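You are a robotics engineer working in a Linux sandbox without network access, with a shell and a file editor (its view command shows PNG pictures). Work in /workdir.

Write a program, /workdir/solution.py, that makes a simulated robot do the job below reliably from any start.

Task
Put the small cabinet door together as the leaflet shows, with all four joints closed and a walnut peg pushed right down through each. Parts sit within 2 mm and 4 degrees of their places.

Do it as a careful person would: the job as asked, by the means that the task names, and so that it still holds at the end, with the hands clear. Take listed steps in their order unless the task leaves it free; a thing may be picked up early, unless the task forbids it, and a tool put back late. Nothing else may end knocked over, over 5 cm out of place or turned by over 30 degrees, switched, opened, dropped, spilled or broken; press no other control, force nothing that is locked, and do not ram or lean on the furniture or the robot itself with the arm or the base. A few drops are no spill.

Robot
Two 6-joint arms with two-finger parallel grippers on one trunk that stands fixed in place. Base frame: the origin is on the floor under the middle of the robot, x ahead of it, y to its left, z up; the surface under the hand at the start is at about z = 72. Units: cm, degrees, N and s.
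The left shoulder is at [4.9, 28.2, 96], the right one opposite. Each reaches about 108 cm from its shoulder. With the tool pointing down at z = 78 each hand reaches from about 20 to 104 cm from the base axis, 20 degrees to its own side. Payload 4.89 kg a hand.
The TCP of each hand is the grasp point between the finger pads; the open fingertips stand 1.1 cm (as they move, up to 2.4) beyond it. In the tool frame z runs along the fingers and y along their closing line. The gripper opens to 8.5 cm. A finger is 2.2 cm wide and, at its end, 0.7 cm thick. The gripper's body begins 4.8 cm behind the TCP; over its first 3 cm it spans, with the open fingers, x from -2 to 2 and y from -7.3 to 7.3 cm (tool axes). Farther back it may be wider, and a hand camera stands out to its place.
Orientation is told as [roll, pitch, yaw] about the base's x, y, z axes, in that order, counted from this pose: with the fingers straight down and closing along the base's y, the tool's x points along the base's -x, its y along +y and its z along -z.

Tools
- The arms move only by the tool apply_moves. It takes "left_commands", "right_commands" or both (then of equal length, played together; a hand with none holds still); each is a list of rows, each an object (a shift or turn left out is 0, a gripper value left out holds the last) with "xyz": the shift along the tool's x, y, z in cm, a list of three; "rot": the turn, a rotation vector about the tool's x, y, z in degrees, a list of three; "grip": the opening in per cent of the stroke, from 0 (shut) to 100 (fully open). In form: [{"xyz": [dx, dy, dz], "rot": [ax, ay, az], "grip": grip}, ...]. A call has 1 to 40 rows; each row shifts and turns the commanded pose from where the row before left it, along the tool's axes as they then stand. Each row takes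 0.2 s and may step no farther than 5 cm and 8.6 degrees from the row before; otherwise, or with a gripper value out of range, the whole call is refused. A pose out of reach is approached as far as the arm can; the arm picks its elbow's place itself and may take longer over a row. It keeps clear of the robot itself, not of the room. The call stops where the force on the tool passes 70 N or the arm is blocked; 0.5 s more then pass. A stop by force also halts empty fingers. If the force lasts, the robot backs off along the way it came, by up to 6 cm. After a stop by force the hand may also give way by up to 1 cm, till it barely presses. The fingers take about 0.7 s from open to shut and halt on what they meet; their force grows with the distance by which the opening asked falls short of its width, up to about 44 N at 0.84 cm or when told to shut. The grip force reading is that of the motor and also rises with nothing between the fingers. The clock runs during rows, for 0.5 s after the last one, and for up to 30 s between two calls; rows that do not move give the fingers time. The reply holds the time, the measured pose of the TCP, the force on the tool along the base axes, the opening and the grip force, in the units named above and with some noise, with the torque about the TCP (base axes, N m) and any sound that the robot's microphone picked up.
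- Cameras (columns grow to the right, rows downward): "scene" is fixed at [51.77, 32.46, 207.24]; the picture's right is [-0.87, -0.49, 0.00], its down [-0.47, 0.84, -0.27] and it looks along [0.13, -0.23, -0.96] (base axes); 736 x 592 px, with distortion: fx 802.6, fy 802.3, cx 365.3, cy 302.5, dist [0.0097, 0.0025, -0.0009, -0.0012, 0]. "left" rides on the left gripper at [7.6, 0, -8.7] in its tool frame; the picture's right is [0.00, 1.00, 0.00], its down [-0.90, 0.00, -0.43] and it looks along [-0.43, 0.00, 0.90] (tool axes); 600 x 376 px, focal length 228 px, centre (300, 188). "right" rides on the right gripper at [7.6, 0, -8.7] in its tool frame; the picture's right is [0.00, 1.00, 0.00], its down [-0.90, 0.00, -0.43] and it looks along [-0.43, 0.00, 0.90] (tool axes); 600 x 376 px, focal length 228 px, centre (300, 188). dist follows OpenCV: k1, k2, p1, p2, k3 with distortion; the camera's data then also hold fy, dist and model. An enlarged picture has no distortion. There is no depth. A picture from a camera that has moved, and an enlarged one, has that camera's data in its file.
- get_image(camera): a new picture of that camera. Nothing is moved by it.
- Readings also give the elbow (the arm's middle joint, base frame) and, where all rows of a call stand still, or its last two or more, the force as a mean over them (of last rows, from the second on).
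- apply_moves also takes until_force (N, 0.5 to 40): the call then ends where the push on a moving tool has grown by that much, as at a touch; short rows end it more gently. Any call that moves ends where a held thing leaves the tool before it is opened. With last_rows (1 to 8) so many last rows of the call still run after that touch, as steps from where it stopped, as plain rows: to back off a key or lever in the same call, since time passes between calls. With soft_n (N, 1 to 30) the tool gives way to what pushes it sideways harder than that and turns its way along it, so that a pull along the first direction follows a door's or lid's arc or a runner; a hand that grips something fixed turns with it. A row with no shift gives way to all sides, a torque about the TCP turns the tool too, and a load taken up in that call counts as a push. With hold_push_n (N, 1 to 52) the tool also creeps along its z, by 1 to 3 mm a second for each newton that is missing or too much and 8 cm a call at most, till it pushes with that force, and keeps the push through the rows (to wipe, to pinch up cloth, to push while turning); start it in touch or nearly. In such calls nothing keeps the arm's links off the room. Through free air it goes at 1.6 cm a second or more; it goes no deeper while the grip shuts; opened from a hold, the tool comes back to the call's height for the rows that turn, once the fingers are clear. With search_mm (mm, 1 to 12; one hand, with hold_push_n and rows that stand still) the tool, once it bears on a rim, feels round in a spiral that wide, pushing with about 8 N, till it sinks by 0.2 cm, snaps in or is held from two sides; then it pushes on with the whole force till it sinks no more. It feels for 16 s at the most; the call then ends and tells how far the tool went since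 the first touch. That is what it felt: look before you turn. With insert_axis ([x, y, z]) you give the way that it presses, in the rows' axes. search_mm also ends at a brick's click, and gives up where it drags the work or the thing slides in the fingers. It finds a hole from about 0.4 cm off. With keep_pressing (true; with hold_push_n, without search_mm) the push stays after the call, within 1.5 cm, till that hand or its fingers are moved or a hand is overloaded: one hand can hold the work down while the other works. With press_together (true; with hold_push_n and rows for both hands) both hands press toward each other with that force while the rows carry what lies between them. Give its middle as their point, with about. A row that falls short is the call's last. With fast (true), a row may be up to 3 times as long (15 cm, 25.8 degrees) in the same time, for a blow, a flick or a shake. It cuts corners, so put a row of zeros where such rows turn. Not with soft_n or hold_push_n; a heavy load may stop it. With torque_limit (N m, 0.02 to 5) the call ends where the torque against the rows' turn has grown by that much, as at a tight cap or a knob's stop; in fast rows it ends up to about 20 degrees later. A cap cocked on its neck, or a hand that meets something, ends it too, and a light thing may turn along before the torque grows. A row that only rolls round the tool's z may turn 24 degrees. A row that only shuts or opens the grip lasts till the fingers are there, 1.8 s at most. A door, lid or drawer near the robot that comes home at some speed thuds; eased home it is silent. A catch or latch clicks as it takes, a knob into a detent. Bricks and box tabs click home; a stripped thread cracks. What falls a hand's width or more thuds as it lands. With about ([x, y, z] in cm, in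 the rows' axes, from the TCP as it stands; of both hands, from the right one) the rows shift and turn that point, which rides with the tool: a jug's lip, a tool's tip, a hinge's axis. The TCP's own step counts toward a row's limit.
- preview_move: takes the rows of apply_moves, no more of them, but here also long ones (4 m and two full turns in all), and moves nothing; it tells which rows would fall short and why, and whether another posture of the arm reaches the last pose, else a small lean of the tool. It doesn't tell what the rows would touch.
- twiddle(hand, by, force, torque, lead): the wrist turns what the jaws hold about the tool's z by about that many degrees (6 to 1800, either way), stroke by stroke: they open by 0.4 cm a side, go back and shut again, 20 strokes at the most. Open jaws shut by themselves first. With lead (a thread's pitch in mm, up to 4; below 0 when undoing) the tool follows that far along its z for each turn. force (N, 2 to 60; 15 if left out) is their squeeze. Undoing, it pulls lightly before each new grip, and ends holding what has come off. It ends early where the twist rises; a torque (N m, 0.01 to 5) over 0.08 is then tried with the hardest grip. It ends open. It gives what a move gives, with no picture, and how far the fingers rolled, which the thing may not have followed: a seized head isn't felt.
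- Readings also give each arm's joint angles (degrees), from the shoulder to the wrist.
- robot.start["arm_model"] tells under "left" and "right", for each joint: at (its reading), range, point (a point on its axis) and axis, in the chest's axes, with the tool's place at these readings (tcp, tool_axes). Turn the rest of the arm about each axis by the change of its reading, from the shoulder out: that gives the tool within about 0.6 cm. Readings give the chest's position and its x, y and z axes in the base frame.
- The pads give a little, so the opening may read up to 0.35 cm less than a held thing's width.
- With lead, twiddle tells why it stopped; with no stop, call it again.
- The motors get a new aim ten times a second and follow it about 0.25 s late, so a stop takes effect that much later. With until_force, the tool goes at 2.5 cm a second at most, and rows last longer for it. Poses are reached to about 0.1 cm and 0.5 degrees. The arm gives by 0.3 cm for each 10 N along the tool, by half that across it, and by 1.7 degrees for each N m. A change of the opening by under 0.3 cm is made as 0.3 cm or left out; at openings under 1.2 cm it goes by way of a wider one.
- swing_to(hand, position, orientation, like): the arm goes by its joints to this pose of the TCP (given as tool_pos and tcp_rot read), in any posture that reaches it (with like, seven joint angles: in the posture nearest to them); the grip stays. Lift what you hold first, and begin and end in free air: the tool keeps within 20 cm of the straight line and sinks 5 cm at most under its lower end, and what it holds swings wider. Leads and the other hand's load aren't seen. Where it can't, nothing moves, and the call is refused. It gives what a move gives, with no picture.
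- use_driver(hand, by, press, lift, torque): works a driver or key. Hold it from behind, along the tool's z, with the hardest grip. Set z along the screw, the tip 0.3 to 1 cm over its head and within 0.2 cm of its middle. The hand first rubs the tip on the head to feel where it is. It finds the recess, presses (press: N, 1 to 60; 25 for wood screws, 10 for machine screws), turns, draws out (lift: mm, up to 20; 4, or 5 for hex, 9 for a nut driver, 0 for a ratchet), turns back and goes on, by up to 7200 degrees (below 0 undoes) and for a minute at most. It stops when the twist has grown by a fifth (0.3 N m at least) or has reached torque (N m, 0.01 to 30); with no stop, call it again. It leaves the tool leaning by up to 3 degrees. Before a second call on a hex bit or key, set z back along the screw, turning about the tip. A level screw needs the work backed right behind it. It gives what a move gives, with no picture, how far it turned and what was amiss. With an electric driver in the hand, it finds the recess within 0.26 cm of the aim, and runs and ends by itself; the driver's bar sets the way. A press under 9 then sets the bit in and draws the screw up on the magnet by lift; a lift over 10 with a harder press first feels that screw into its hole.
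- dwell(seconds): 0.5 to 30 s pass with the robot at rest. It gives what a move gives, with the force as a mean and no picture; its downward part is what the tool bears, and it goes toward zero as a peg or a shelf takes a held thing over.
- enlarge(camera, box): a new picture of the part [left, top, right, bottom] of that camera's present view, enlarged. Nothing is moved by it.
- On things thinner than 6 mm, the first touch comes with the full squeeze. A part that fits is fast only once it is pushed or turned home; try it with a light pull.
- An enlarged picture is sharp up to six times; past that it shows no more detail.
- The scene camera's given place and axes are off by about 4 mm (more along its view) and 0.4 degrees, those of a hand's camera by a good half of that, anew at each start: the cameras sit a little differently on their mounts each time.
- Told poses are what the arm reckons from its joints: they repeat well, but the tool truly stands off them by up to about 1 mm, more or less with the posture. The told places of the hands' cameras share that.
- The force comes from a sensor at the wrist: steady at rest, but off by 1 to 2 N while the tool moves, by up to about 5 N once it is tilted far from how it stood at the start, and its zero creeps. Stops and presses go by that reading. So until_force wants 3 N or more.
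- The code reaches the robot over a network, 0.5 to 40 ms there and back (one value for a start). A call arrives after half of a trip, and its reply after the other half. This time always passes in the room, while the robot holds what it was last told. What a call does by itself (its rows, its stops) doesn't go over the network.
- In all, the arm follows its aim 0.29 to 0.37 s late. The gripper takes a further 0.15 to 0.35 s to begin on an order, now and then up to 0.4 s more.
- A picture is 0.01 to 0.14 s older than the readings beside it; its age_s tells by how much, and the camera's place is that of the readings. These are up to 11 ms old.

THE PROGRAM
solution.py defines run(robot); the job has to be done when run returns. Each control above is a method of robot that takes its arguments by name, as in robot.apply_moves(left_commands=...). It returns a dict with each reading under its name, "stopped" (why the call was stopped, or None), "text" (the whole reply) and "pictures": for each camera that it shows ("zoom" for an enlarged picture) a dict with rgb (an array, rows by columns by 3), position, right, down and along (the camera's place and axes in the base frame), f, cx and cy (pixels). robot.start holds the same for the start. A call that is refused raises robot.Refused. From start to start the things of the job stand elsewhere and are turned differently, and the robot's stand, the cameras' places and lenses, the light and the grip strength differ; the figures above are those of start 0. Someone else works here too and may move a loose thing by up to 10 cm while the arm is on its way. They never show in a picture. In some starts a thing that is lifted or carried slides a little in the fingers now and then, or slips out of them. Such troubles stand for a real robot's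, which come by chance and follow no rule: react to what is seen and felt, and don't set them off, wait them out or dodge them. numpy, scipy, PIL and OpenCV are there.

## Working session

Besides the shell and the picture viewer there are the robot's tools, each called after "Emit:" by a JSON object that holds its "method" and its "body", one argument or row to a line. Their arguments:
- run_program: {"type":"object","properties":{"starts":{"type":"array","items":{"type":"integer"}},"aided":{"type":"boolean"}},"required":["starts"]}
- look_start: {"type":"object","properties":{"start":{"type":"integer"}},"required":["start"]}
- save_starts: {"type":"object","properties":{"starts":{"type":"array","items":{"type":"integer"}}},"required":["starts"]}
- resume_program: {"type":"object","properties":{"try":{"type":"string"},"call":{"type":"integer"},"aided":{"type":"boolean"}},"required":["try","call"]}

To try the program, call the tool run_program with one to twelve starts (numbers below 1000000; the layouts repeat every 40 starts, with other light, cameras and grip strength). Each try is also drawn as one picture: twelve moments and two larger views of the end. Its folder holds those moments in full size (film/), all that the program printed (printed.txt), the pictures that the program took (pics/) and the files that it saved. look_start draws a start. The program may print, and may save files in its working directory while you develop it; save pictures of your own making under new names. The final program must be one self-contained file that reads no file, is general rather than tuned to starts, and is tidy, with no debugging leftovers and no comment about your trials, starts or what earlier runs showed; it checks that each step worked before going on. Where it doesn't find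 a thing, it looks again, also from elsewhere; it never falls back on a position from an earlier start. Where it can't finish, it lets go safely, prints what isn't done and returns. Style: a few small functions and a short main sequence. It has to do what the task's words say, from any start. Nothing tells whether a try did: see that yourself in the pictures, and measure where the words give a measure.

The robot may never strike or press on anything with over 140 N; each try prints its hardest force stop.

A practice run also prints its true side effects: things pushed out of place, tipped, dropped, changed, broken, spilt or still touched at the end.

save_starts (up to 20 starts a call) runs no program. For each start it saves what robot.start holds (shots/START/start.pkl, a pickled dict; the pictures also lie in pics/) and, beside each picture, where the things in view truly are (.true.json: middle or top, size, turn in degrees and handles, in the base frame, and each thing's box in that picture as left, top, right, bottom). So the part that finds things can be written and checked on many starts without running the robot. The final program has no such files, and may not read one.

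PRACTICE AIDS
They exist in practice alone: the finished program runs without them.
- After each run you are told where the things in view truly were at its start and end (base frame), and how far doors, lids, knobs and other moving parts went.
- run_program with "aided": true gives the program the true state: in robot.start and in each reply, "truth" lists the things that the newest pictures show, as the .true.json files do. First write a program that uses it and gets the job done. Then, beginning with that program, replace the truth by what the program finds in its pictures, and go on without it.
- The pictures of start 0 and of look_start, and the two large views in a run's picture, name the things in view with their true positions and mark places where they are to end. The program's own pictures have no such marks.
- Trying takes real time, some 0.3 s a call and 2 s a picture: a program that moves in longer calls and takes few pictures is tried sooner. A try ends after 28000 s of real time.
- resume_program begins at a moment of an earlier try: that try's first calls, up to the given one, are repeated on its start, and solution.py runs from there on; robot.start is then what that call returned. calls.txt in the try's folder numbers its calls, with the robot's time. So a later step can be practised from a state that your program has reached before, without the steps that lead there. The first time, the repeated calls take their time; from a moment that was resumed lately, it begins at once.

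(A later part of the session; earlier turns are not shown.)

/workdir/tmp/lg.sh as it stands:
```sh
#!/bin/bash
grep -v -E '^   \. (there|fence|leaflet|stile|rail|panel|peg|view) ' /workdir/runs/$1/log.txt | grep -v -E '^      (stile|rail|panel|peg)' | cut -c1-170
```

Emit:
{"method": "run_program", "body": {
  "starts": [22,19,17,3,4,12,14,21,23,24,25,27],
  "aided": true
}}

```text
start 22: the program ran to its end; ended at 833 s after 360 calls; force stops 0; side effects: none; picture: runs/026_start22/film.png
truly, at the start (base frame, cm): door stile middle [77.5, 7.1, 72.9], turned -56.0 degrees; door rail middle [89.1, 30.9, 72.9], turned -129.0 degrees; door rail middle [87.2, 20.0, 72.9], turned -111.0 degrees; raised panel middle [109.5, 19.9, 72.9], turned 55.0 degrees; door stile middle [55.0, -7.5, 72.9], turned 16.0 degrees; walnut peg middle [70.4, -1.8, 73.6], turned 82.0 degrees; walnut peg middle [78.3, -22.5, 73.6], turned 37.0 degrees; walnut peg middle [69.9, -24.4, 73.6], turned 50.0 degrees; walnut peg middle [74.8, -25.9, 73.6], turned -21.0 degrees; peg block middle [69.3, -17.0, 72.9], turned -135.0 degrees
truly, at the end (base frame, cm): door stile middle [90.7, 0.7, 72.9], turned -135.0 degrees; door rail middle [81.1, -3.2, 72.9], turned 44.0 degrees; door rail middle [94.6, 10.4, 72.9], turned -135.0 degrees; raised panel middle [87.8, 3.5, 72.9], turned 45.0 degrees; door stile middle [85.0, 6.5, 72.9], turned 45.0 degrees; walnut peg middle [97.2, 7.8, 73.9], turned 109.0 degrees; walnut peg middle [83.6, -5.8, 73.9], turned 68.0 degrees; walnut peg middle [78.5, -0.6, 73.9], turned 80.0 degrees; walnut peg middle [92.1, 13.0, 73.9], turned 11.0 degrees; peg block middle [69.3, -17.0, 72.9], turned -135.0 degrees
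Setback: the panel is not where it was
The door is together and pegged.
cpu 56.56074941 pictures 77 time 832.6

start 19: the program ran to its end; ended at 894 s after 399 calls; force stops 0; side effects: none; picture: runs/026_start19/film.png
truly, at the start (base frame, cm): door stile middle [75.5, 12.5, 72.9], turned 80.0 degrees; door rail middle [62.6, 13.6, 72.9], turned 128.0 degrees; door rail middle [65.6, 31.5, 72.9], turned 10.0 degrees; raised panel middle [82.7, 43.3, 72.9], turned 79.0 degrees; door stile middle [64.2, -10.8, 72.9], turned -96.0 degrees; walnut peg middle [76.8, -11.7, 73.6], turned -148.0 degrees; walnut peg middle [59.1, -15.8, 73.6], turned 131.0 degrees; walnut peg middle [68.5, -29.0, 73.6], turned -53.0 degrees; walnut peg middle [59.1, -18.8, 73.6], turned 166.0 degrees; peg block middle [76.0, -23.0, 72.9], turned -90.0 degrees; cabinet door leaflet middle [98.2, 9.5, 85.3], turned -83.0 degrees
truly, at the end (base frame, cm): door stile middle [78.6, 5.0, 72.9], turned -90.0 degrees; door rail middle [74.6, 14.7, 72.9], turned -90.0 degrees; door rail middle [74.6, -4.6, 72.9], turned 90.0 degrees; raised panel middle [74.6, 5.0, 72.9], turned -90.0 degrees; door stile middle [70.6, 5.1, 72.9], turned 90.0 degrees; walnut peg middle [78.2, 14.7, 73.9], turned -118.0 degrees; walnut peg middle [78.2, -4.6, 73.9], turned 101.0 degrees; walnut peg middle [71.0, 14.7, 73.9], turned -22.0 degrees; walnut peg middle [71.0, -4.5, 73.9], turned -164.0 degrees
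Setback: the panel slipped out of the fingers
Setback: the fingers met something on the way to the stile
The door is together and pegged.
cpu 66.10721898300001 pictures 85 time 894.4

start 17: the program ran to its end; ended at 819 s after 378 calls; force stops 0; side effects: none; picture: runs/026_start17/film.png
truly, at the start (base frame, cm): door stile middle [78.9, 20.0, 72.9], turned 50.0 degrees; door rail middle [91.1, 15.9, 72.9], turned -123.0 degrees; door rail middle [71.3, 25.1, 72.9], turned 155.0 degrees; raised panel middle [110.2, 36.8, 72.9], turned 25.0 degrees; door stile middle [53.0, 1.9, 72.9], turned 65.0 degrees; walnut peg middle [80.6, 4.4, 73.6], turned 119.0 degrees; walnut peg middle [85.1, 4.5, 73.6], turned -178.0 degrees; walnut peg middle [77.3, -1.2, 73.6], turned 10.0 degrees; walnut peg middle [75.2, -24.5, 73.6], turned -9.0 degrees; peg block middle [69.3, -9.9, 72.9], turned -135.0 degrees
truly, at the end (base frame, cm): door stile middle [91.0, 8.2, 72.9], turned -135.0 degrees; door rail middle [95.0, 17.8, 72.9], turned -135.0 degrees; door rail middle [81.4, 4.2, 72.9], turned 45.0 degrees; raised panel middle [88.1, 11.0, 72.9], turned 45.0 degrees; door stile middle [85.4, 13.9, 72.9], turned 45.0 degrees; walnut peg middle [78.8, 6.8, 73.9], turned 118.0 degrees; walnut peg middle [83.9, 1.7, 73.9], turned -177.0 degrees; walnut peg middle [97.5, 15.3, 73.9], turned 38.0 degrees; walnut peg middle [92.5, 20.4, 73.9], turned 19.0 degrees
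Setback: the rail is not where it was
The door is together and pegged.
cpu 57.037048977000005 pictures 79 time 819.1

start 3: the program ran to its end; ended at 930 s after 414 calls; force stops 0; side effects: none; picture: runs/026_start3/film.png
truly, at the start (base frame, cm): door stile middle [82.9, -0.3, 72.9], turned -89.0 degrees; door rail middle [70.9, 0.6, 72.9], turned 98.0 degrees; door rail middle [71.6, 15.2, 72.9], turned -88.0 degrees; raised panel middle [99.3, 28.8, 72.9], turned 170.0 degrees; door stile middle [68.2, -38.1, 72.9], turned -70.0 degrees; walnut peg middle [73.0, -19.1, 73.6], turned 29.0 degrees; walnut peg middle [88.2, -18.0, 73.6], turned -50.0 degrees; walnut peg middle [86.3, -23.6, 73.6], turned 103.0 degrees; walnut peg middle [89.1, -30.9, 73.6], turned 28.0 degrees; peg block middle [81.0, -28.0, 72.9], turned -90.0 degrees
truly, at the end (base frame, cm): door stile middle [83.6, -0.3, 72.9], turned -90.0 degrees; door rail middle [79.6, -9.9, 72.9], turned 90.0 degrees; door rail middle [79.6, 9.3, 72.9], turned -90.0 degrees; raised panel middle [79.6, -0.4, 72.9], turned 90.0 degrees; door stile middle [75.6, -0.3, 72.9], turned 90.0 degrees; walnut peg middle [83.2, -9.9, 73.9], turned 29.0 degrees; walnut peg middle [83.2, 9.3, 73.9], turned -17.0 degrees; walnut peg middle [76.0, -9.9, 73.9], turned 103.0 degrees; walnut peg middle [76.0, 9.4, 73.9], turned 27.0 degrees
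Setback: the fingers met something on the way to the panel
Setback: the stile slipped out of the fingers
The door is together and pegged.
cpu 65.944245354 pictures 87 time 930.2

start 4: the program ran to its end; ended at 697 s after 311 calls; force stops 0; side effects: none; picture: runs/026_start4/film.png
truly, at the start (base frame, cm): door stile middle [65.4, -6.3, 72.9], turned 57.0 degrees; door rail middle [61.2, 13.8, 72.9], turned -99.0 degrees; door rail middle [60.4, 24.9, 72.9], turned 37.0 degrees; raised panel middle [75.8, 27.1, 72.9], turned -158.0 degrees; door stile middle [63.3, -35.5, 72.9], turned -86.0 degrees; walnut peg middle [83.1, -22.1, 73.6], turned 26.0 degrees; walnut peg middle [93.8, -29.5, 73.6], turned -150.0 degrees; walnut peg middle [68.8, -31.5, 73.6], turned 167.0 degrees; walnut peg middle [81.9, -25.9, 73.6], turned 94.0 degrees; peg block middle [76.0, -28.0, 72.9], turned -90.0 degrees
truly, at the end (base frame, cm): door stile middle [78.6, 0.1, 72.9], turned -90.0 degrees; door rail middle [74.5, 9.6, 72.9], turned -90.0 degrees; door rail middle [74.6, -9.6, 72.9], turned 90.0 degrees; raised panel middle [74.6, 0.0, 72.9], turned 90.0 degrees; door stile middle [70.5, 0.0, 72.9], turned 90.0 degrees; walnut peg middle [78.1, 9.7, 73.9], turned 54.0 degrees; walnut peg middle [70.9, 9.6, 73.9], turned -91.0 degrees; walnut peg middle [71.0, -9.6, 73.9], turned -163.0 degrees; walnut peg middle [78.2, -9.5, 73.9], turned 95.0 degrees; peg block middle [76.0, -28.0, 72.9], turned -90.0 degrees
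The door is together and pegged.
cpu 41.982833027000005 pictures 59 time 697.2

start 12: the program ran to its end; ended at 1675 s after 774 calls; force stops 1, the hardest at 72 N; side effects: none; picture: runs/026_start12/film.png
truly, at the start (base frame, cm): door stile middle [64.4, 17.5, 72.9], turned -174.0 degrees; door rail middle [84.3, 36.5, 72.9], turned 85.0 degrees; door rail middle [78.9, 29.1, 72.9], turned -134.0 degrees; raised panel middle [102.1, 23.0, 72.9], turned -49.0 degrees; door stile middle [44.5, -7.9, 72.9], turned 66.0 degrees; walnut peg middle [77.8, 13.1, 73.6], turned -110.0 degrees; walnut peg middle [83.9, -5.6, 73.6], turned 72.0 degrees; walnut peg middle [74.8, -5.8, 73.6], turned -39.0 degrees; walnut peg middle [69.5, -13.9, 73.6], turned -162.0 degrees; peg block middle [62.2, -9.9, 72.9], turned -135.0 degrees
truly, at the end (base frame, cm): door stile middle [83.8, 8.0, 72.9], turned -135.0 degrees; door rail middle [87.7, 17.6, 72.9], turned -135.0 degrees; door rail middle [74.1, 4.0, 72.9], turned 45.0 degrees; raised panel middle [80.9, 10.7, 72.9], turned 46.0 degrees; door stile middle [78.1, 13.6, 72.9], turned 45.0 degrees; walnut peg middle [66.9, 25.0, 73.6], turned -109.0 degrees; walnut peg middle [90.3, 15.0, 73.9], turned 102.0 degrees; walnut peg middle [73.4, -0.6, 72.5], turned -2.0 degrees; walnut peg middle [69.5, -13.9, 73.6], turned -162.0 degrees; peg block middle [62.2, -9.9, 72.9], turned -135.0 degrees
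Setback: the fingers missed the rail
Setback: the hand was stopped on its way
Setback: the rail slipped out of the fingers
Setback: the peg slipped out of the fingers
Setback: the peg cannot be moved
Setback: the peg cannot be moved
Setback: the peg cannot be moved
Setback: the peg cannot be moved
Setback: the peg cannot be moved
Setback: the peg cannot be moved
Setback: the peg cannot be moved
Not done: pegging joint 2, pegging joint 3, pegging joint 4
cpu 256.14910233899997 pictures 270 time 1674.8

start 14: the program ran to its end; ended at 1001 s after 463 calls; force stops 0; side effects: none; picture: runs/026_start14/film.png
truly, at the start (base frame, cm): door stile middle [66.9, 20.9, 72.9], turned 20.0 degrees; door rail middle [91.4, 18.2, 72.9], turned -10.0 degrees; door rail middle [88.2, 43.4, 72.9], turned 166.0 degrees; raised panel middle [72.9, 41.6, 72.9], turned -37.0 degrees; door stile middle [68.6, 2.7, 72.9], turned -21.0 degrees; walnut peg middle [82.4, -6.9, 73.6], turned -114.0 degrees; walnut peg middle [70.3, -23.8, 73.6], turned 167.0 degrees; walnut peg middle [85.7, -28.9, 73.6], turned -143.0 degrees; walnut peg middle [65.1, -32.2, 73.6], turned -89.0 degrees; peg block middle [81.0, -23.0, 72.9], turned -90.0 degrees
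truly, at the end (base frame, cm): door stile middle [75.6, 5.1, 72.9], turned 90.0 degrees; door rail middle [79.6, 14.7, 72.9], turned -90.0 degrees; door rail middle [79.6, -4.5, 72.9], turned 90.0 degrees; raised panel middle [79.5, 5.1, 72.9], turned -90.0 degrees; door stile middle [83.6, 5.0, 72.9], turned -90.0 degrees; walnut peg middle [83.2, 14.7, 73.9], turned -110.0 degrees; walnut peg middle [83.2, -4.5, 73.9], turned -163.0 degrees; walnut peg middle [75.9, -4.5, 73.9], turned -111.0 degrees; walnut peg middle [76.0, 14.7, 73.9], turned -58.0 degrees
Setback: the rail slipped out of the fingers
Setback: the panel slipped out of the fingers
Setback: the panel slipped out of the fingers
Setback: the stile slipped out of the fingers
The door is together and pegged.
cpu 93.600439303 pictures 110 time 1000.8

start 21: the program ran to its end; ended at 1075 s after 478 calls; force stops 0; side effects: none; picture: runs/026_start21/film.png
truly, at the start (base frame, cm): door stile middle [63.9, 9.1, 72.9], turned -91.0 degrees; door rail middle [62.3, -10.9, 72.9], turned -133.0 degrees; door rail middle [77.6, 29.8, 72.9], turned 61.0 degrees; raised panel middle [86.3, 18.7, 72.9], turned -14.0 degrees; door stile middle [71.3, -17.4, 72.9], turned -94.0 degrees; walnut peg middle [86.3, -19.4, 73.6], turned 105.0 degrees; walnut peg middle [78.7, -13.1, 73.6], turned -158.0 degrees; walnut peg middle [78.6, -29.3, 74.4], turned -96.0 degrees; walnut peg middle [60.7, -26.1, 73.6], turned -136.0 degrees; peg block middle [78.8, -27.3, 72.9], turned -96.0 degrees
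truly, at the end (base frame, cm): door stile middle [83.6, -0.1, 72.9], turned -90.0 degrees; door rail middle [79.6, -9.6, 72.9], turned 90.0 degrees; door rail middle [79.6, 9.6, 72.9], turned -90.0 degrees; raised panel middle [79.6, -0.1, 72.9], turned -90.0 degrees; door stile middle [75.6, 0.0, 72.9], turned 90.0 degrees; walnut peg middle [83.2, 9.6, 73.9], turned 135.0 degrees; walnut peg middle [76.0, -9.6, 73.9], turned -162.0 degrees; walnut peg middle [83.2, -9.7, 73.9], turned -97.0 degrees; walnut peg middle [76.0, 9.6, 73.9], turned -106.0 degrees
Setback: the stile slipped out of the fingers
Setback: the rail slipped out of the fingers
Setback: the rail slipped out of the fingers
Setback: the stile slipped out of the fingers
The door is together and pegged.
cpu 102.355333007 pictures 112 time 1074.6

start 23: the program ran to its end; ended at 742 s after 334 calls; force stops 0; side effects: none; picture: runs/026_start23/film.png
truly, at the start (base frame, cm): door stile middle [73.1, -2.4, 72.9], turned -5.0 degrees; door rail middle [67.9, 28.4, 72.9], turned 65.0 degrees; door rail middle [82.6, 20.8, 72.9], turned -92.0 degrees; raised panel middle [82.8, 37.1, 72.9], turned -46.0 degrees; door stile middle [70.3, -22.0, 72.9], turned 116.0 degrees; walnut peg middle [85.6, -10.7, 73.6], turned 148.0 degrees; walnut peg middle [90.6, -24.6, 73.6], turned -65.0 degrees; walnut peg middle [83.6, -25.7, 74.4], turned -101.0 degrees; walnut peg middle [96.7, -35.2, 73.6], turned 132.0 degrees; peg block middle [84.0, -23.7, 72.9], turned -101.0 degrees
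truly, at the end (base frame, cm): door stile middle [88.6, 4.8, 72.9], turned -90.0 degrees; door rail middle [84.6, -4.9, 72.9], turned 90.0 degrees; door rail middle [84.6, 14.3, 72.9], turned -90.0 degrees; raised panel middle [84.6, 4.7, 72.9], turned -90.0 degrees; door stile middle [80.6, 4.7, 72.9], turned 90.0 degrees; walnut peg middle [88.2, 14.4, 73.9], turned 178.0 degrees; walnut peg middle [88.2, -4.8, 73.9], turned -36.0 degrees; walnut peg middle [81.0, -4.9, 73.9], turned -74.0 degrees; walnut peg middle [81.0, 14.3, 73.9], turned 164.0 degrees
The door is together and pegged.
cpu 43.690381895 pictures 63 time 741.9

start 24: the program ran to its end; ended at 783 s after 349 calls; force stops 0; side effects: none; picture: runs/026_start24/film.png
truly, at the start (base frame, cm): door stile middle [78.7, 26.9, 72.9], turned -6.0 degrees; door rail middle [60.2, 21.5, 72.9], turned -111.0 degrees; door rail middle [65.6, 38.7, 72.9], turned 142.0 degrees; raised panel middle [78.1, 47.9, 72.9], turned 74.0 degrees; door stile middle [66.7, -9.0, 72.9], turned 97.0 degrees; walnut peg middle [75.5, 2.4, 73.6], turned 42.0 degrees; walnut peg middle [85.3, -11.7, 73.6], turned 158.0 degrees; walnut peg middle [69.6, -28.9, 73.6], turned 63.0 degrees; walnut peg middle [73.2, -33.8, 73.6], turned 96.0 degrees; peg block middle [81.0, -23.0, 72.9], turned -90.0 degrees
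truly, at the end (base frame, cm): door stile middle [75.6, 5.3, 72.9], turned 90.0 degrees; door rail middle [79.5, 14.9, 72.9], turned -90.0 degrees; door rail middle [79.6, -4.3, 72.9], turned 90.0 degrees; raised panel middle [79.6, 5.2, 72.9], turned -90.0 degrees; door stile middle [83.6, 5.3, 72.9], turned -90.0 degrees; walnut peg middle [83.2, -4.2, 73.9], turned 43.0 degrees; walnut peg middle [83.1, 14.9, 73.9], turned -170.0 degrees; walnut peg middle [76.0, -4.3, 73.9], turned 93.0 degrees; walnut peg middle [75.9, 14.9, 73.9], turned 127.0 degrees
The door is together and pegged.
cpu 62.242607047 pictures 73 time 783.4

start 25: the program ran to its end; ended at 702 s after 306 calls; force stops 0; side effects: none; picture: runs/026_start25/film.png
truly, at the start (base frame, cm): door stile middle [80.4, -0.7, 72.9], turned -91.0 degrees; door rail middle [70.2, 20.4, 72.9], turned 75.0 degrees; door rail middle [67.0, 37.2, 72.9], turned 171.0 degrees; raised panel middle [88.0, 26.3, 72.9], turned 94.0 degrees; door stile middle [68.2, -6.7, 72.9], turned -109.0 degrees; walnut peg middle [89.0, -20.2, 73.6], turned 144.0 degrees; walnut peg middle [80.7, -15.7, 73.6], turned 101.0 degrees; walnut peg middle [66.9, -21.7, 73.6], turned 30.0 degrees; walnut peg middle [88.7, -35.7, 73.6], turned -6.0 degrees; peg block middle [81.0, -28.0, 72.9], turned -90.0 degrees
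truly, at the end (base frame, cm): door stile middle [83.6, -0.6, 72.9], turned -90.0 degrees; door rail middle [79.6, 9.0, 72.9], turned -90.0 degrees; door rail middle [79.6, -10.2, 72.9], turned 90.0 degrees; raised panel middle [79.5, -0.7, 72.9], turned 90.0 degrees; door stile middle [75.6, -0.6, 72.9], turned 90.0 degrees; walnut peg middle [83.2, -10.2, 73.9], turned 143.0 degrees; walnut peg middle [83.2, 9.0, 73.9], turned 131.0 degrees; walnut peg middle [76.0, -10.1, 73.9], turned 30.0 degrees; walnut peg middle [76.0, 9.0, 73.9], turned 23.0 degrees
The door is together and pegged.
cpu 43.507163115000004 pictures 60 time 702.2

start 27: the program ran to its end; ended at 693 s after 309 calls; force stops 0; side effects: none; picture: runs/026_start27/film.png
truly, at the start (base frame, cm): door stile middle [95.8, 12.1, 72.9], turned 93.0 degrees; door rail middle [71.8, 7.9, 72.9], turned -15.0 degrees; door rail middle [78.1, 25.2, 72.9], turned -9.0 degrees; raised panel middle [67.9, 43.4, 72.9], turned 107.0 degrees; door stile middle [69.2, -5.8, 72.9], turned 25.0 degrees; walnut peg middle [73.7, -18.4, 73.6], turned 4.0 degrees; walnut peg middle [84.7, -12.1, 73.6], turned -42.0 degrees; walnut peg middle [88.6, -25.3, 73.6], turned -43.0 degrees; walnut peg middle [86.9, -29.0, 73.6], turned -93.0 degrees; peg block middle [81.0, -23.0, 72.9], turned -90.0 degrees
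truly, at the end (base frame, cm): door stile middle [75.6, 5.0, 72.9], turned 90.0 degrees; door rail middle [79.6, -4.6, 72.9], turned 90.0 degrees; door rail middle [79.6, 14.6, 72.9], turned -90.0 degrees; raised panel middle [79.6, 5.0, 72.9], turned 90.0 degrees; door stile middle [83.6, 5.0, 72.9], turned -90.0 degrees; walnut peg middle [83.2, -4.6, 73.9], turned 34.0 degrees; walnut peg middle [83.2, 14.6, 73.9], turned -14.0 degrees; walnut peg middle [76.0, -4.6, 73.9], turned -13.0 degrees; walnut peg middle [76.0, 14.6, 73.9], turned -63.0 degrees
The door is together and pegged.
cpu 42.870806447 pictures 61 time 692.6
```

```bash
cd /workdir; tmp/lg.sh 026_start12 | head -190 | cut -c1-190
```

```text
SURVEY fence [86.29  5.93] -134.9 leaflet [ 5.99 14.49 -3.47]
SURVEY fence [86.15  5.79] -134.95 leaflet [ 5.9  14.58 -3.59]
   . mount stile [-0.07  0.06  0.3  -0.06  0.05 -0.16 -0.03 -0.03 -0.21] 0.28
   . mount stile [ 0.01  0.02 -0.   -0.06 -0.18  0.19  0.06 -0.13 -0.09] 0.23
SURVEY fence [86.16  5.72] -134.89 leaflet [ 5.64 14.65 -3.98]
   . SLOT first stile 174.8
   . FETCH peg left cost 0.0 [77.82 12.95] -> [66.89 24.91]
   . track peg 0.76 [-0.01  0.05  0.  ]
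   . settled [-0.03  0.01  0.  ] 0.1
   . took peg 0.94
   . way peg 78 4 6.0 14.0 25.27
   . held peg 0.6 [ 0.01 -0.06  0.  ] [-0.    0.03 -0.  ] 39
   . held peg 0.53 [-0.   -0.09  0.03] [ 0.01 -0.35 -0.01] 39
   . FETCH stile left cost 0.0 [64.38 17.4 ] -> [81.77 10.09]
   . track stile 0.8 [-0.02 -0.03 -0.02]
   . settled [ 0.02 -0.01 -0.01] 0.14
   . took stile 3.39
   . way stile 76 3 6.0 8.0 19.68
   . held stile 0.71 [-0.06  0.02  0.  ] [ 0.01 -0.03  0.  ] 41
   . held stile 0.76 [-0.07  0.03 -0.07] [ 0.01 -1.1  -0.02] 41
   . track stile 0.83 [-0.05  0.06 -0.1 ]
   DOOR [ 0. -0.  0.] [-0.01  2.98 -0.21]
      STOP left stopped in row 36 (left hand): the force on the tool changed by as muc [81.84  9.95 73.57] [-0.5  0.7 -0.5]
   . pushed first stile left 0 [-0.7  -0.06 -0.01] [-0.5  0.7 -0.5]
   . track stile 0.91 [0.04 0.03 0.17]
   DOOR [ 0.03 -0.02 -0.04]
   . SLOT left rail 266.5
   . track rail 0.81 [ 0.04 -0.01 -0.25]
   . track rail 0.85 [0.04 0.02 0.42]
   . groove {0: np.float32(-0.08279667), 180: np.float32(0.9669549)}
   . FETCH rail left cost 0.0 [78.96 29.11] -> [85.11 20.28]
   . track rail 0.79 [0.01 0.03 0.11]
   . settled [ 0.    0.05 -0.03] 0.34
   . took rail 0.0
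Setback: the fingers missed the rail
   . track stile 0.91 [ 0.   -0.01 -0.04]
   DOOR [ 0.04 -0.03 -0.08]
SURVEY fence [86.18  5.7 ] -134.89 leaflet [ 5.62 14.65 -3.94]
SURVEY fence [86.19  5.7 ] -134.97 leaflet [ 5.73 14.67 -3.85]
   . SLOT left rail 393.3
   . track rail 0.77 [-0.07 -0.01 -0.06]
   . track rail 0.88 [ 0.07 -0.01  0.19]
   . groove {0: np.float32(0.58175015), 180: np.float32(-0.10506813)}
   . FETCH rail left cost 0.0 [84.38 36.47] -> [85.11 20.28]
   . track rail 0.78 [0.02 0.03 0.23]
   . settled [0.04 0.02 0.01] -0.03
   . took rail 3.78
   . way rail 76 3 4.0 6.0 16.85
      STOP left stopped in row 8 (left hand): the force on the tool passed its limit a [84.34 27.73 76.05] [-1.7 -0.1  2.9]
Setback: the hand was stopped on its way
   . way rail 76 3 4.0 6.0 8.78
      STOP left stopped in row 3 (left hand): the held thing left the tool; the comman [84.32 36.59 82.67] [ 0.  -0.3 -0.7]
      TEXT ['stopped in row 3 (left hand): the held thing left the tool; the commanded pose is now the measured one']
   . track stile 0.87 [0.01 0.01 0.01]
   DOOR [ 0.06 -0.06  0.01]
SURVEY fence [86.19  5.69] -134.9 leaflet [ 5.63 14.66 -4.01]
   . SLOT left rail 489.8
   . track rail 0.77 [-0.04 -0.   -0.04]
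   . track rail 0.86 [ 0.06 -0.01  0.2 ]
   . groove {0: np.float32(0.6511906), 180: np.float32(-0.085621074)}
   . FETCH rail left cost 0.0 [84.27 36.82] -> [85.11 20.27]
   . track rail 0.84 [0.02 0.01 0.02]
   . settled [ 0.05 -0.06  0.03] -0.14
   . took rail 3.78
   . way rail 76 3 4.0 6.0 19.24
      STOP left stopped in row 17 (left hand): the held thing left the tool; the comma [87.38 26.67 76.24] [ 1.  -0.4  0.7]
      TEXT ['stopped in row 17 (left hand): the held thing left the tool; the commanded pose is now the measured one']
Setback: the rail slipped out of the fingers
   . track stile 0.83 [-0.01 -0.01  0.04]
   DOOR [ 0.03 -0.08 -0.02]
SURVEY fence [86.19  5.69] -134.92 leaflet [ 5.57 14.66 -4.04]
   . SLOT left rail 578.5
   . track rail 0.77 [ 0.01 -0.03 -0.35]
   . track rail 0.89 [ 0.02  0.02 -0.01]
   . groove {0: np.float32(0.5553914), 180: np.float32(-0.098467134)}
   . FETCH rail left cost 0.0 [86.79 28.15] -> [85.09 20.29]
   . track rail 0.78 [-0.03 -0.   -0.23]
   . settled [ 0.   -0.06 -0.02] 0.17
   . took rail 3.78
   . way rail 76 2 0.0 0.0 8.05
   . held rail 0.48 [-0.23 -0.1  -0.01] [0.04 0.01 0.  ] 101
   . held rail 0.63 [-0.07 -0.09 -0.03] [ 4.94 -0.02  0.04] 101
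      STOP left stopped in row 9 (left hand): the force on the tool changed by as much [85.28 20.15 75.14] [ 0.4 -0.3  0.6]
   . track stile 0.88 [ 0.02  0.01 -0.05]
   . track rail 0.79 [-0.01 -0.07 -0.26]
   DOOR [ 0.06 -0.07 -0.05] [ 0.02  3.89 -0.28]
   . settled [-0.03  0.02  0.03] -0.25
   . took rail 3.78
   . settled [ 0.02  0.03 -0.02] -0.03
      STOP left stopped in row 24 (left hand): the force on the tool changed by as muc [87.82 17.69 74.66] [-1.5  0.5  0.9]
   . slid left rail left 0.0 [-0.33  0.1   0.  ] [-1.5  0.5  0.9]
   . track stile 0.85 [ 0.03 -0.01  0.12]
   . track rail 0.79 [-0.06  0.01 -0.23]
   DOOR [ 0.09 -0.08  0.07] [-0.06  0.03 -0.23]
   . SLOT right rail 666.2
   . track rail 0.85 [-0.03  0.01 -0.22]
   . track rail 0.84 [0.04 0.02 0.35]
   . groove {0: np.float32(-0.08247933), 180: np.float32(0.8706032)}
   . FETCH rail left cost 1.35 [69.58 28.55] -> [71.5   6.64]
   . track rail 0.67 [-0.    0.04 -0.01]
   . settled [-0.04  0.06 -0.04] 0.22
   . took rail 3.78
   . way rail 80 3 10.0 20.0 30.33
   . held rail 0.5 [-0.08 -0.08 -0.  ] [-0.06 -0.   -0.01] 107
   . held rail 0.79 [ 0.06 -0.1  -0.28] [-1.97 -0.    0.  ] 107
      STOP left stopped in row 9 (left hand): the force on the tool changed by as much [72.12  6.13 74.94] [ 0.4 -0.1  0.1]
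   . track stile 0.85 [-0.01 -0.    0.09]
   . track rail 0.88 [-0.06  0.06  0.07]
   . track rail 0.75 [-0.01 -0.01 -0.15]
   DOOR [ 0.08 -0.08  0.16] [-0.06 -0.03  0.07] [ 0.03  3.85 -0.3 ]
   . settled [ 0.04  0.07 -0.01] 0.16
   . took rail 3.78
   . settled [-0.03  0.07 -0.01] -0.15
   . slid right rail left 0.0 [-0.34  0.06  0.02] [-5.4  5.6  0.9]
   . track stile 0.88 [0.08 0.01 0.  ]
   . track rail 0.85 [-0.08 -0.03 -0.05]
   . track rail 0.76 [ 0.03 -0.02 -0.13]
   DOOR [ 0.16 -0.07  0.17] [-0.08  0.01 -0.05] [-0.03  0.03 -0.13]
   . SLOT panel 743.6
   . FETCH panel left cost 3.12 [102.12  23.06] -> [74.53 17.03]
   . track panel 0.74 [ 0.    0.03 -0.01]
   . settled [-0.01 -0.   -0.04] 0.16
   . took panel 5.81
   . way panel 78 4 0.0 22.0 34.38
   . held panel 0.84 [-0.09 -0.01  0.1 ] [ 0.01 -0.03 -0.06] 111
   . held panel 0.81 [-0.1  -0.01  0.11] [ 0.01 -0.1  -0.08] 111
   . track stile 0.82 [-0.07 -0.01  0.13]
   . track rail 0.71 [-0.06  0.03 -0.35]
   . track rail 0.69 [-0.01  0.   -0.37]
   . track panel 0.84 [-0.02 -0.03 -0.08]
   DOOR [ 0.1  -0.08  0.3 ] [-0.06 -0.02 -0.35] [ 0.01  0.03 -0.37] [-0.02  8.98 -0.52]
   . settled [-0.    0.02  0.02] -0.06
   . took panel 5.81
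   . settled [-0.04 -0.01  0.01] -0.18
   . slid panel left 0.0 [-0.03 -0.05 -0.05] [ 0.2 -0.3 -0.6]
   . pushed panel left 0 [0.03 0.   0.32] [-0.2  0.1 -1.3]
   . track stile 0.83 [ 0.05 -0.01 -0.13]
   . track rail 0.86 [-0.07 -0.02 -0.07]
   . track rail 0.79 [ 0.04 -0.03 -0.11]
   . track panel 0.92 [0.05 0.03 0.17]
   DOOR [ 0.15 -0.09  0.17] [-0.07  0.   -0.07] [-0.04 -0.   -0.11] [ 0.05 -0.01  0.17]
   . SLOT second stile 822.1
   . FETCH stile left cost 0.0 [44.56 -8.05] -> [75.3  16.29]
   . track stile 0.75 [-0.08 -0.   -0.12]
   . settled [ 0.   -0.03  0.02] 0.09
   . took stile 3.39
   . way stile 76 2 2.0 2.0 39.27
   . held stile 0.72 [ 0.04 -0.03  0.  ] [ 0.    0.01 -0.01] 115
   . held stile 0.73 [ 0.11 -0.03 -0.06] [ 0.01  1.33 -0.02] 115
   . track stile 0.84 [-0.01 -0.02  0.  ]
   . track rail 0.84 [-0.07  0.01 -0.15]
   . track rail 0.7 [ 0.03 -0.01 -0.32]
   . track panel 0.8 [0.06 0.07 0.15]
   . track stile 0.86 [ 0.06 -0.01  0.09]
   DOOR [ 0.14 -0.11  0.17] [-0.07 -0.01 -0.15] [-0.03 -0.01 -0.32] [ 0.06 -0.08  0.15] [-0.03  3.82  0.02]
   . settled [ 0.05 -0.08 -0.06] -0.08
   . took stile 3.39
   . settled [-0.01 -0.04 -0.  ] -0.06
   . slid second stile left 2.0 [-0.02  0.03  0.01] [-0.3 -0.1 -0.5]
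      STOP left stopped in row 28 (left hand): the force on the tool changed by as muc [76.16 15.63 73.54] [-0.9  0.5  0. ]
   . pushed second stile left 0 [-0.77  0.14  0.04] [-0.9  0.5  0. ]
   . track stile 0.87 [ 0.02  0.02 -0.1 ]
   . track rail 0.93 [-0.03 -0.05 -0.04]
   . track rail 0.88 [ 0.02 -0.03 -0.32]
   . track panel 0.84 [ 0.05 -0.01  0.19]
   . track stile 0.69 [-0.   -0.02  0.02]
   DOOR [ 0.16 -0.09  0.07] [-0.03  0.04 -0.04] [-0.02 -0.04 -0.32] [ 0.05 -0.07  0.19] [ 0.   -0.01  0.02]
   . PEG 0 893.2
   . FETCH peg left cost 2.0 [83.92 -5.68] -> [90.24 14.99]
   . track peg 0.8 [ 0.06 -0.02  0.  ]
   . settled [ 0.02 -0.   -0.02] 0.29
   . took peg 0.94
   . way peg 78 3 8.0 14.0 26.88
   . held peg 0.63 [-0.06 -0.04 -0.  ] [ 0.06 -0.03  0.  ] 119
   . held peg 0.62 [ 0.02 -0.04 -0.12] [ 0.05  0.05 -0.  ] 119
   . hole 0.83 [-0.04 -0.01  0.  ]
   . settled [0.05 0.01 0.  ] -0.04
   . sunk [ 0.07 -0.01 -0.02] [ 0.6 -0.2  1.7]
      STOP left stopped in row 27 (left hand): the force on the tool changed by as muc [90.25 14.97 77.92] [ 0.3 -0.5  2.2]
   . pressed 0.03 [ 0.3 -0.5  2.2]
   . PEG 1 931.7
   . FETCH peg right cost 0.0 [74.83 -5.87] -> [76.7   1.38]
   . track peg 0.72 [-0.01  0.01  0.  ]
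   . settled [-0.01 -0.02 -0.01] -0.2
   . took peg 0.94
   . way peg 78 3 6.0 10.0 10.54
      STOP right stopped in row 7 (right hand): the held thing left the tool; the comma [73.59 -2.22 79.5 ] [-0.3  0.2  0.7]
      TEXT ['stopped in row 7 (right hand): the held thing left the tool; the commanded pose is now the measured one']
Setback: the peg slipped out of the fingers
   . track stile 0.94 [-0.03 -0.03 -0.02]
```

View /workdir/runs/026_start12/film.png

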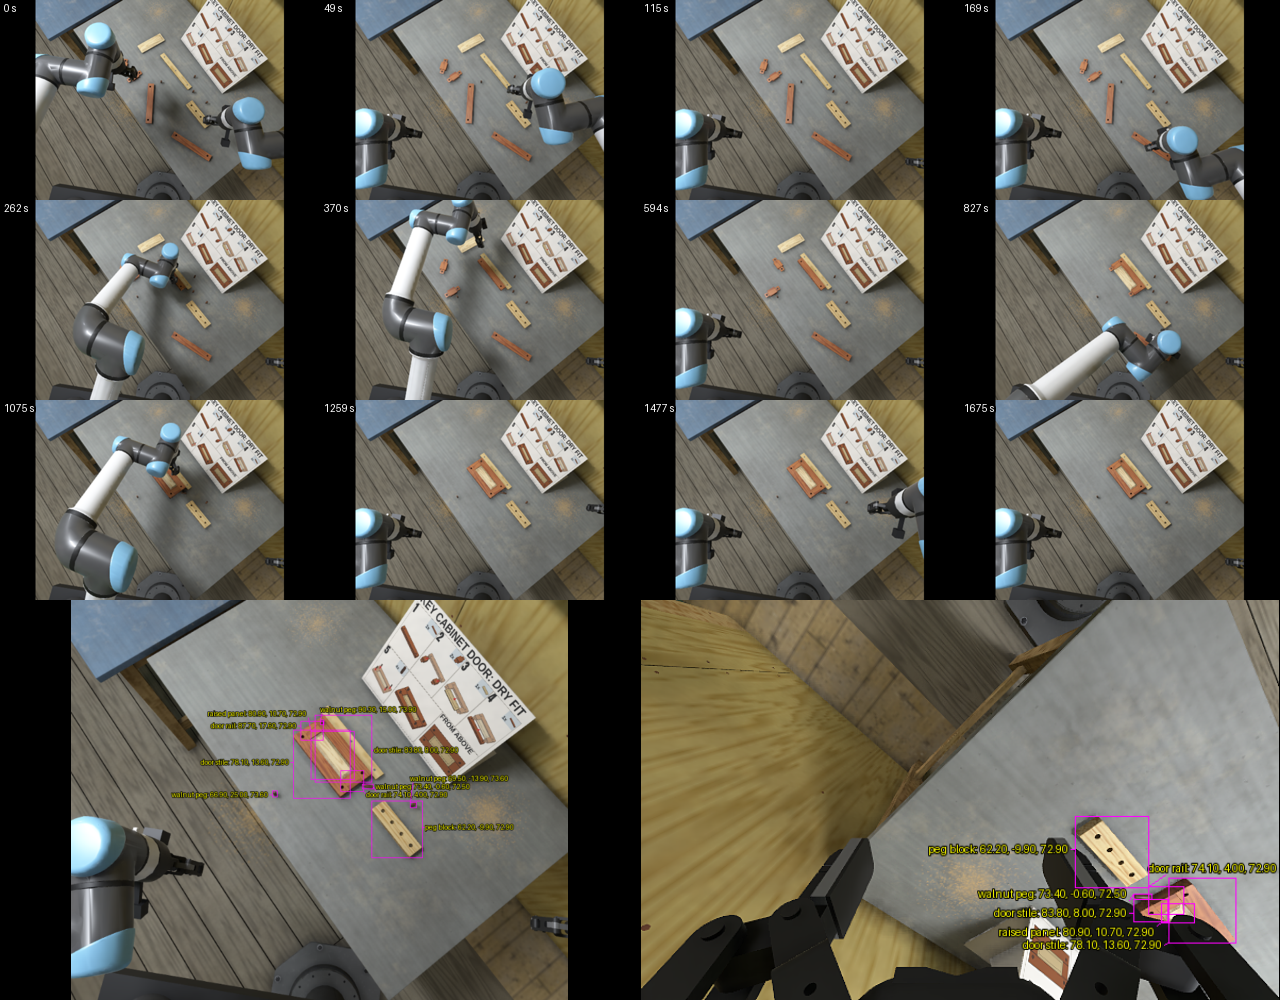

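```bash
cd /workdir; awk '/fingers missed the rail/{f=1} f{print} /hand was stopped/{if(f)exit}' runs/026_start12/log.txt | grep -a -v -E '^   \. (peg|there)' | cut -c1-200; awk '$2>385 && $2<450' runs/026_start12/calls.txt; cat runs/026_start12/printed.txt | head; ls runs/026_start12 runs/026_start12/film; grep -a -h 'passed its limit' runs/0*/log.txt | cut -c1-170
```

```text
Setback: the fingers missed the rail
   . track stile 0.91 [ 0.   -0.01 -0.04]
   DOOR [ 0.04 -0.03 -0.08]
   . fence 0.85 0.76
   . leaflet 0.42 0.54
   . rail 0.93 0.79
   . rail 0.85 0.77
   . panel 0.95 0.89
   . stile 0.95 0.74
SURVEY fence [86.18  5.7 ] -134.89 leaflet [ 5.62 14.65 -3.94]
      rail [84.35 36.48 72.9 ] 85 [ 0.05 -0.02  0.    0.03]
      rail [69.56 28.55 72.9 ] 42 [-0.04 -0.05  0.   -0.41]
      panel [102.09  23.08  72.9 ] 131 [-0.01  0.08  0.   -0.06]
      stile [44.57 -8.05 72.9 ] 66 [ 0.07 -0.15  0.   -0.35]
      peg block [ 62.26 -10.01  72.9 ] 45 [ 0.06 -0.11  0.    0.03]
      peg [83.92 -5.69 73.6 ] 0 [ 0.02 -0.09  0.   -0.  ]
      peg [74.82 -5.84 73.6 ] 0 [ 0.02 -0.04  0.    0.  ]
      peg [ 69.52 -14.02  73.6 ] 0 [ 0.02 -0.12  0.   -0.  ]
   . fence 0.84 0.73
   . leaflet 0.44 0.58
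   . rail 0.92 0.8
   . rail 0.89 0.75
   . panel 0.95 0.84
   . stile 0.95 0.79
SURVEY fence [86.19  5.7 ] -134.97 leaflet [ 5.73 14.67 -3.85]
      rail [84.36 36.47 72.9 ] 85 [ 0.06 -0.03  0.    0.37]
      rail [69.55 28.53 72.9 ] 42 [-0.05 -0.07  0.    0.  ]
      panel [102.1   23.06  72.9 ] 131 [ 0.    0.06  0.   -0.05]
      stile [44.55 -8.09 72.9 ] 66 [ 0.05 -0.19  0.   -0.3 ]
      peg block [ 62.25 -10.    72.9 ] 45 [ 0.05 -0.1   0.    0.03]
      peg [ 69.53 -14.02  73.6 ] 0 [ 0.03 -0.12  0.   -0.  ]
      peg [84.   -5.69 73.6 ] 0 [ 0.1  -0.09  0.   -0.  ]
      peg [74.78 -5.82 73.6 ] 0 [-0.02 -0.02  0.    0.  ]
      peg [66.91 24.98 73.6 ] 0 [ 0.01 -0.02  0.   -0.  ]
   . SLOT left rail 393.3
   . track rail 0.77 [-0.07 -0.01 -0.06]
   . track rail 0.88 [ 0.07 -0.01  0.19]
   . groove {0: np.float32(0.58175015), 180: np.float32(-0.10506813)}
   . FETCH rail left cost 0.0 [84.38 36.47] -> [85.11 20.28]
   . track rail 0.78 [0.02 0.03 0.23]
   . settled [0.04 0.02 0.01] -0.03
   . took rail 3.78
   . way rail 76 3 4.0 6.0 16.85
      STOP left stopped in row 8 (left hand): the force on the tool passed its limit a [84.34 27.73 76.05] [-1.7 -0.1  2.9]
Setback: the hand was stopped on its way
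179 388.2 s apply_moves
180 388.3 s enlarge
181 391.0 s apply_moves
182 391.0 s enlarge
183 393.3 s apply_moves
184 393.3 s enlarge
185 418.3 s apply_moves
186 422.8 s apply_moves
187 422.8 s enlarge
188 429.7 s apply_moves
189 429.7 s enlarge
190 434.0 s apply_moves
191 434.1 s enlarge
192 435.5 s apply_moves
193 437.5 s apply_moves
194 440.9 s apply_moves
195 442.2 s apply_moves
196 443.9 s apply_moves
197 446.9 s apply_moves
Setback: the fingers missed the rail
Setback: the hand was stopped on its way
Setback: the rail slipped out of the fingers
Setback: the peg slipped out of the fingers
Setback: the peg cannot be moved
Setback: the peg cannot be moved
Setback: the peg cannot be moved
Setback: the peg cannot be moved
Setback: the peg cannot be moved
Setback: the peg cannot be moved
runs/026_start12:
calls.txt
data.pkl
film
film.png
log.txt
pics
printed.txt
solution.py

runs/026_start12/film:
00_0s.png
01_49s.png
02_115s.png
03_169s.png
04_262s.png
05_370s.png
06_594s.png
07_827s.png
08_1075s.png
09_1259s.png
10_1477s.png
11_1675s.png
      STOP left stopped in row 1 (left hand): the force on the tool passed its limit a [91.18 16.   74.75] [-0.1  0.1  0.6]
      STOP left stopped in row 8 (left hand): the force on the tool passed its limit a [84.34 27.73 76.05] [-1.7 -0.1  2.9]
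```

```bash
cd /workdir; export OMP_NUM_THREADS=1; awk '/peg slipped/{f=1} f{print} /cannot be moved/{if(f)exit}' runs/026_start12/log.txt | grep -a -v -E '^   \. (there)' | cut -c1-200 | tail -42; grep -a -A5 SURVEY runs/026_start12/log.txt | tail -30
```

```text
   . peg 0.17 0.35
   . peg 0.29 0.47
   . peg 0.04 0.35
   . peg 0.6 0.81
   . peg 0.25 0.29
   . peg 0.17 0.35
   . peg 0.29 0.47
   . peg 0.04 0.35
   . peg 0.23 0.75
   . peg 0.14 0.34
   . peg 0.17 0.35
   . peg 0.29 0.47
   . peg 0.04 0.35
SURVEY fence [86.18  5.69] -134.89 leaflet [ 5.62 14.65 -3.95]
      peg block [ 62.26 -10.03  72.9 ] 45 [ 0.06 -0.13  0.    0.05]
      peg [73.45 -0.67 72.47] 135 [ 0.05 -0.07 -0.03 -0.  ]
      peg [ 69.49 -14.    73.6 ] 0 [-0.01 -0.1   0.   -0.  ]
   . fence 0.83 0.74
   . leaflet 0.43 0.56
   . peg block 0.8 0.77
   . peg 0.66 0.81
   . peg 0.71 0.89
   . peg 0.13 0.3
   . peg 0.24 0.38
   . peg 0.03 0.33
   . peg 0.66 0.81
   . peg 0.2 0.4
   . peg 0.14 0.3
   . peg 0.24 0.38
   . peg 0.03 0.33
   . peg 0.41 0.74
   . peg 0.12 0.53
   . peg 0.14 0.3
   . peg 0.24 0.38
   . peg 0.03 0.33
SURVEY fence [86.18  5.69] -134.93 leaflet [ 5.73 14.66 -3.82]
      peg block [ 62.24 -10.01  72.9 ] 45 [ 0.04 -0.11  0.    0.05]
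      peg [73.45 -0.67 72.47] 135 [ 0.05 -0.07 -0.03 -0.  ]
      peg [ 69.51 -14.    73.6 ] 0 [ 0.01 -0.1   0.   -0.  ]
      peg [66.87 24.94 73.6 ] 0 [-0.03 -0.06  0.   -0.  ]
   . PEG 1 1052.6
Setback: the peg cannot be moved
      peg [66.88 24.95 73.6 ] 0 [-0.02 -0.05  0.   -0.  ]
   . PEG 1 1432.1
--
SURVEY fence [86.19  5.7 ] -134.95 leaflet [ 5.61 14.62 -3.86]
      peg block [ 62.26 -10.01  72.9 ] 45 [ 0.06 -0.11  0.    0.05]
      peg [73.45 -0.65 72.47] 135 [ 0.05 -0.05 -0.03 -0.  ]
      peg [ 69.46 -13.99  73.6 ] 0 [-0.04 -0.09  0.   -0.  ]
   . fence 0.83 0.74
   . leaflet 0.44 0.57
--
SURVEY fence [86.18  5.7 ] -134.98 leaflet [ 5.72 14.64 -3.79]
      peg block [ 62.24 -10.    72.9 ] 45 [ 0.04 -0.1   0.   -0.  ]
      peg [73.45 -0.66 72.47] 135 [ 0.05 -0.06 -0.03 -0.  ]
      peg [ 69.47 -13.98  73.6 ] 0 [-0.03 -0.08  0.   -0.  ]
      peg [66.89 24.96 73.6 ] 0 [-0.01 -0.04  0.   -0.  ]
   . PEG 1 1541.0
--
SURVEY fence [86.18  5.7 ] -134.93 leaflet [ 5.62 14.64 -3.93]
      peg block [ 62.26 -10.03  72.9 ] 45 [ 0.06 -0.13  0.    0.04]
      peg [73.46 -0.65 72.47] 135 [ 0.06 -0.05 -0.03 -0.  ]
      peg [ 69.52 -14.01  73.6 ] 0 [ 0.02 -0.11  0.   -0.  ]
   . fence 0.83 0.74
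   . leaflet 0.44 0.57
--
SURVEY fence [86.18  5.7 ] -134.98 leaflet [ 5.71 14.67 -3.83]
      peg block [ 62.25 -10.01  72.9 ] 45 [ 0.05 -0.11  0.    0.03]
      peg [73.46 -0.66 72.47] 135 [ 0.06 -0.06 -0.03 -0.  ]
      peg [ 69.53 -14.01  73.6 ] 0 [ 0.03 -0.11  0.   -0.  ]
      peg [66.88 24.93 73.6 ] 0 [-0.02 -0.07  0.   -0.  ]
   . PEG 1 1650.7
```

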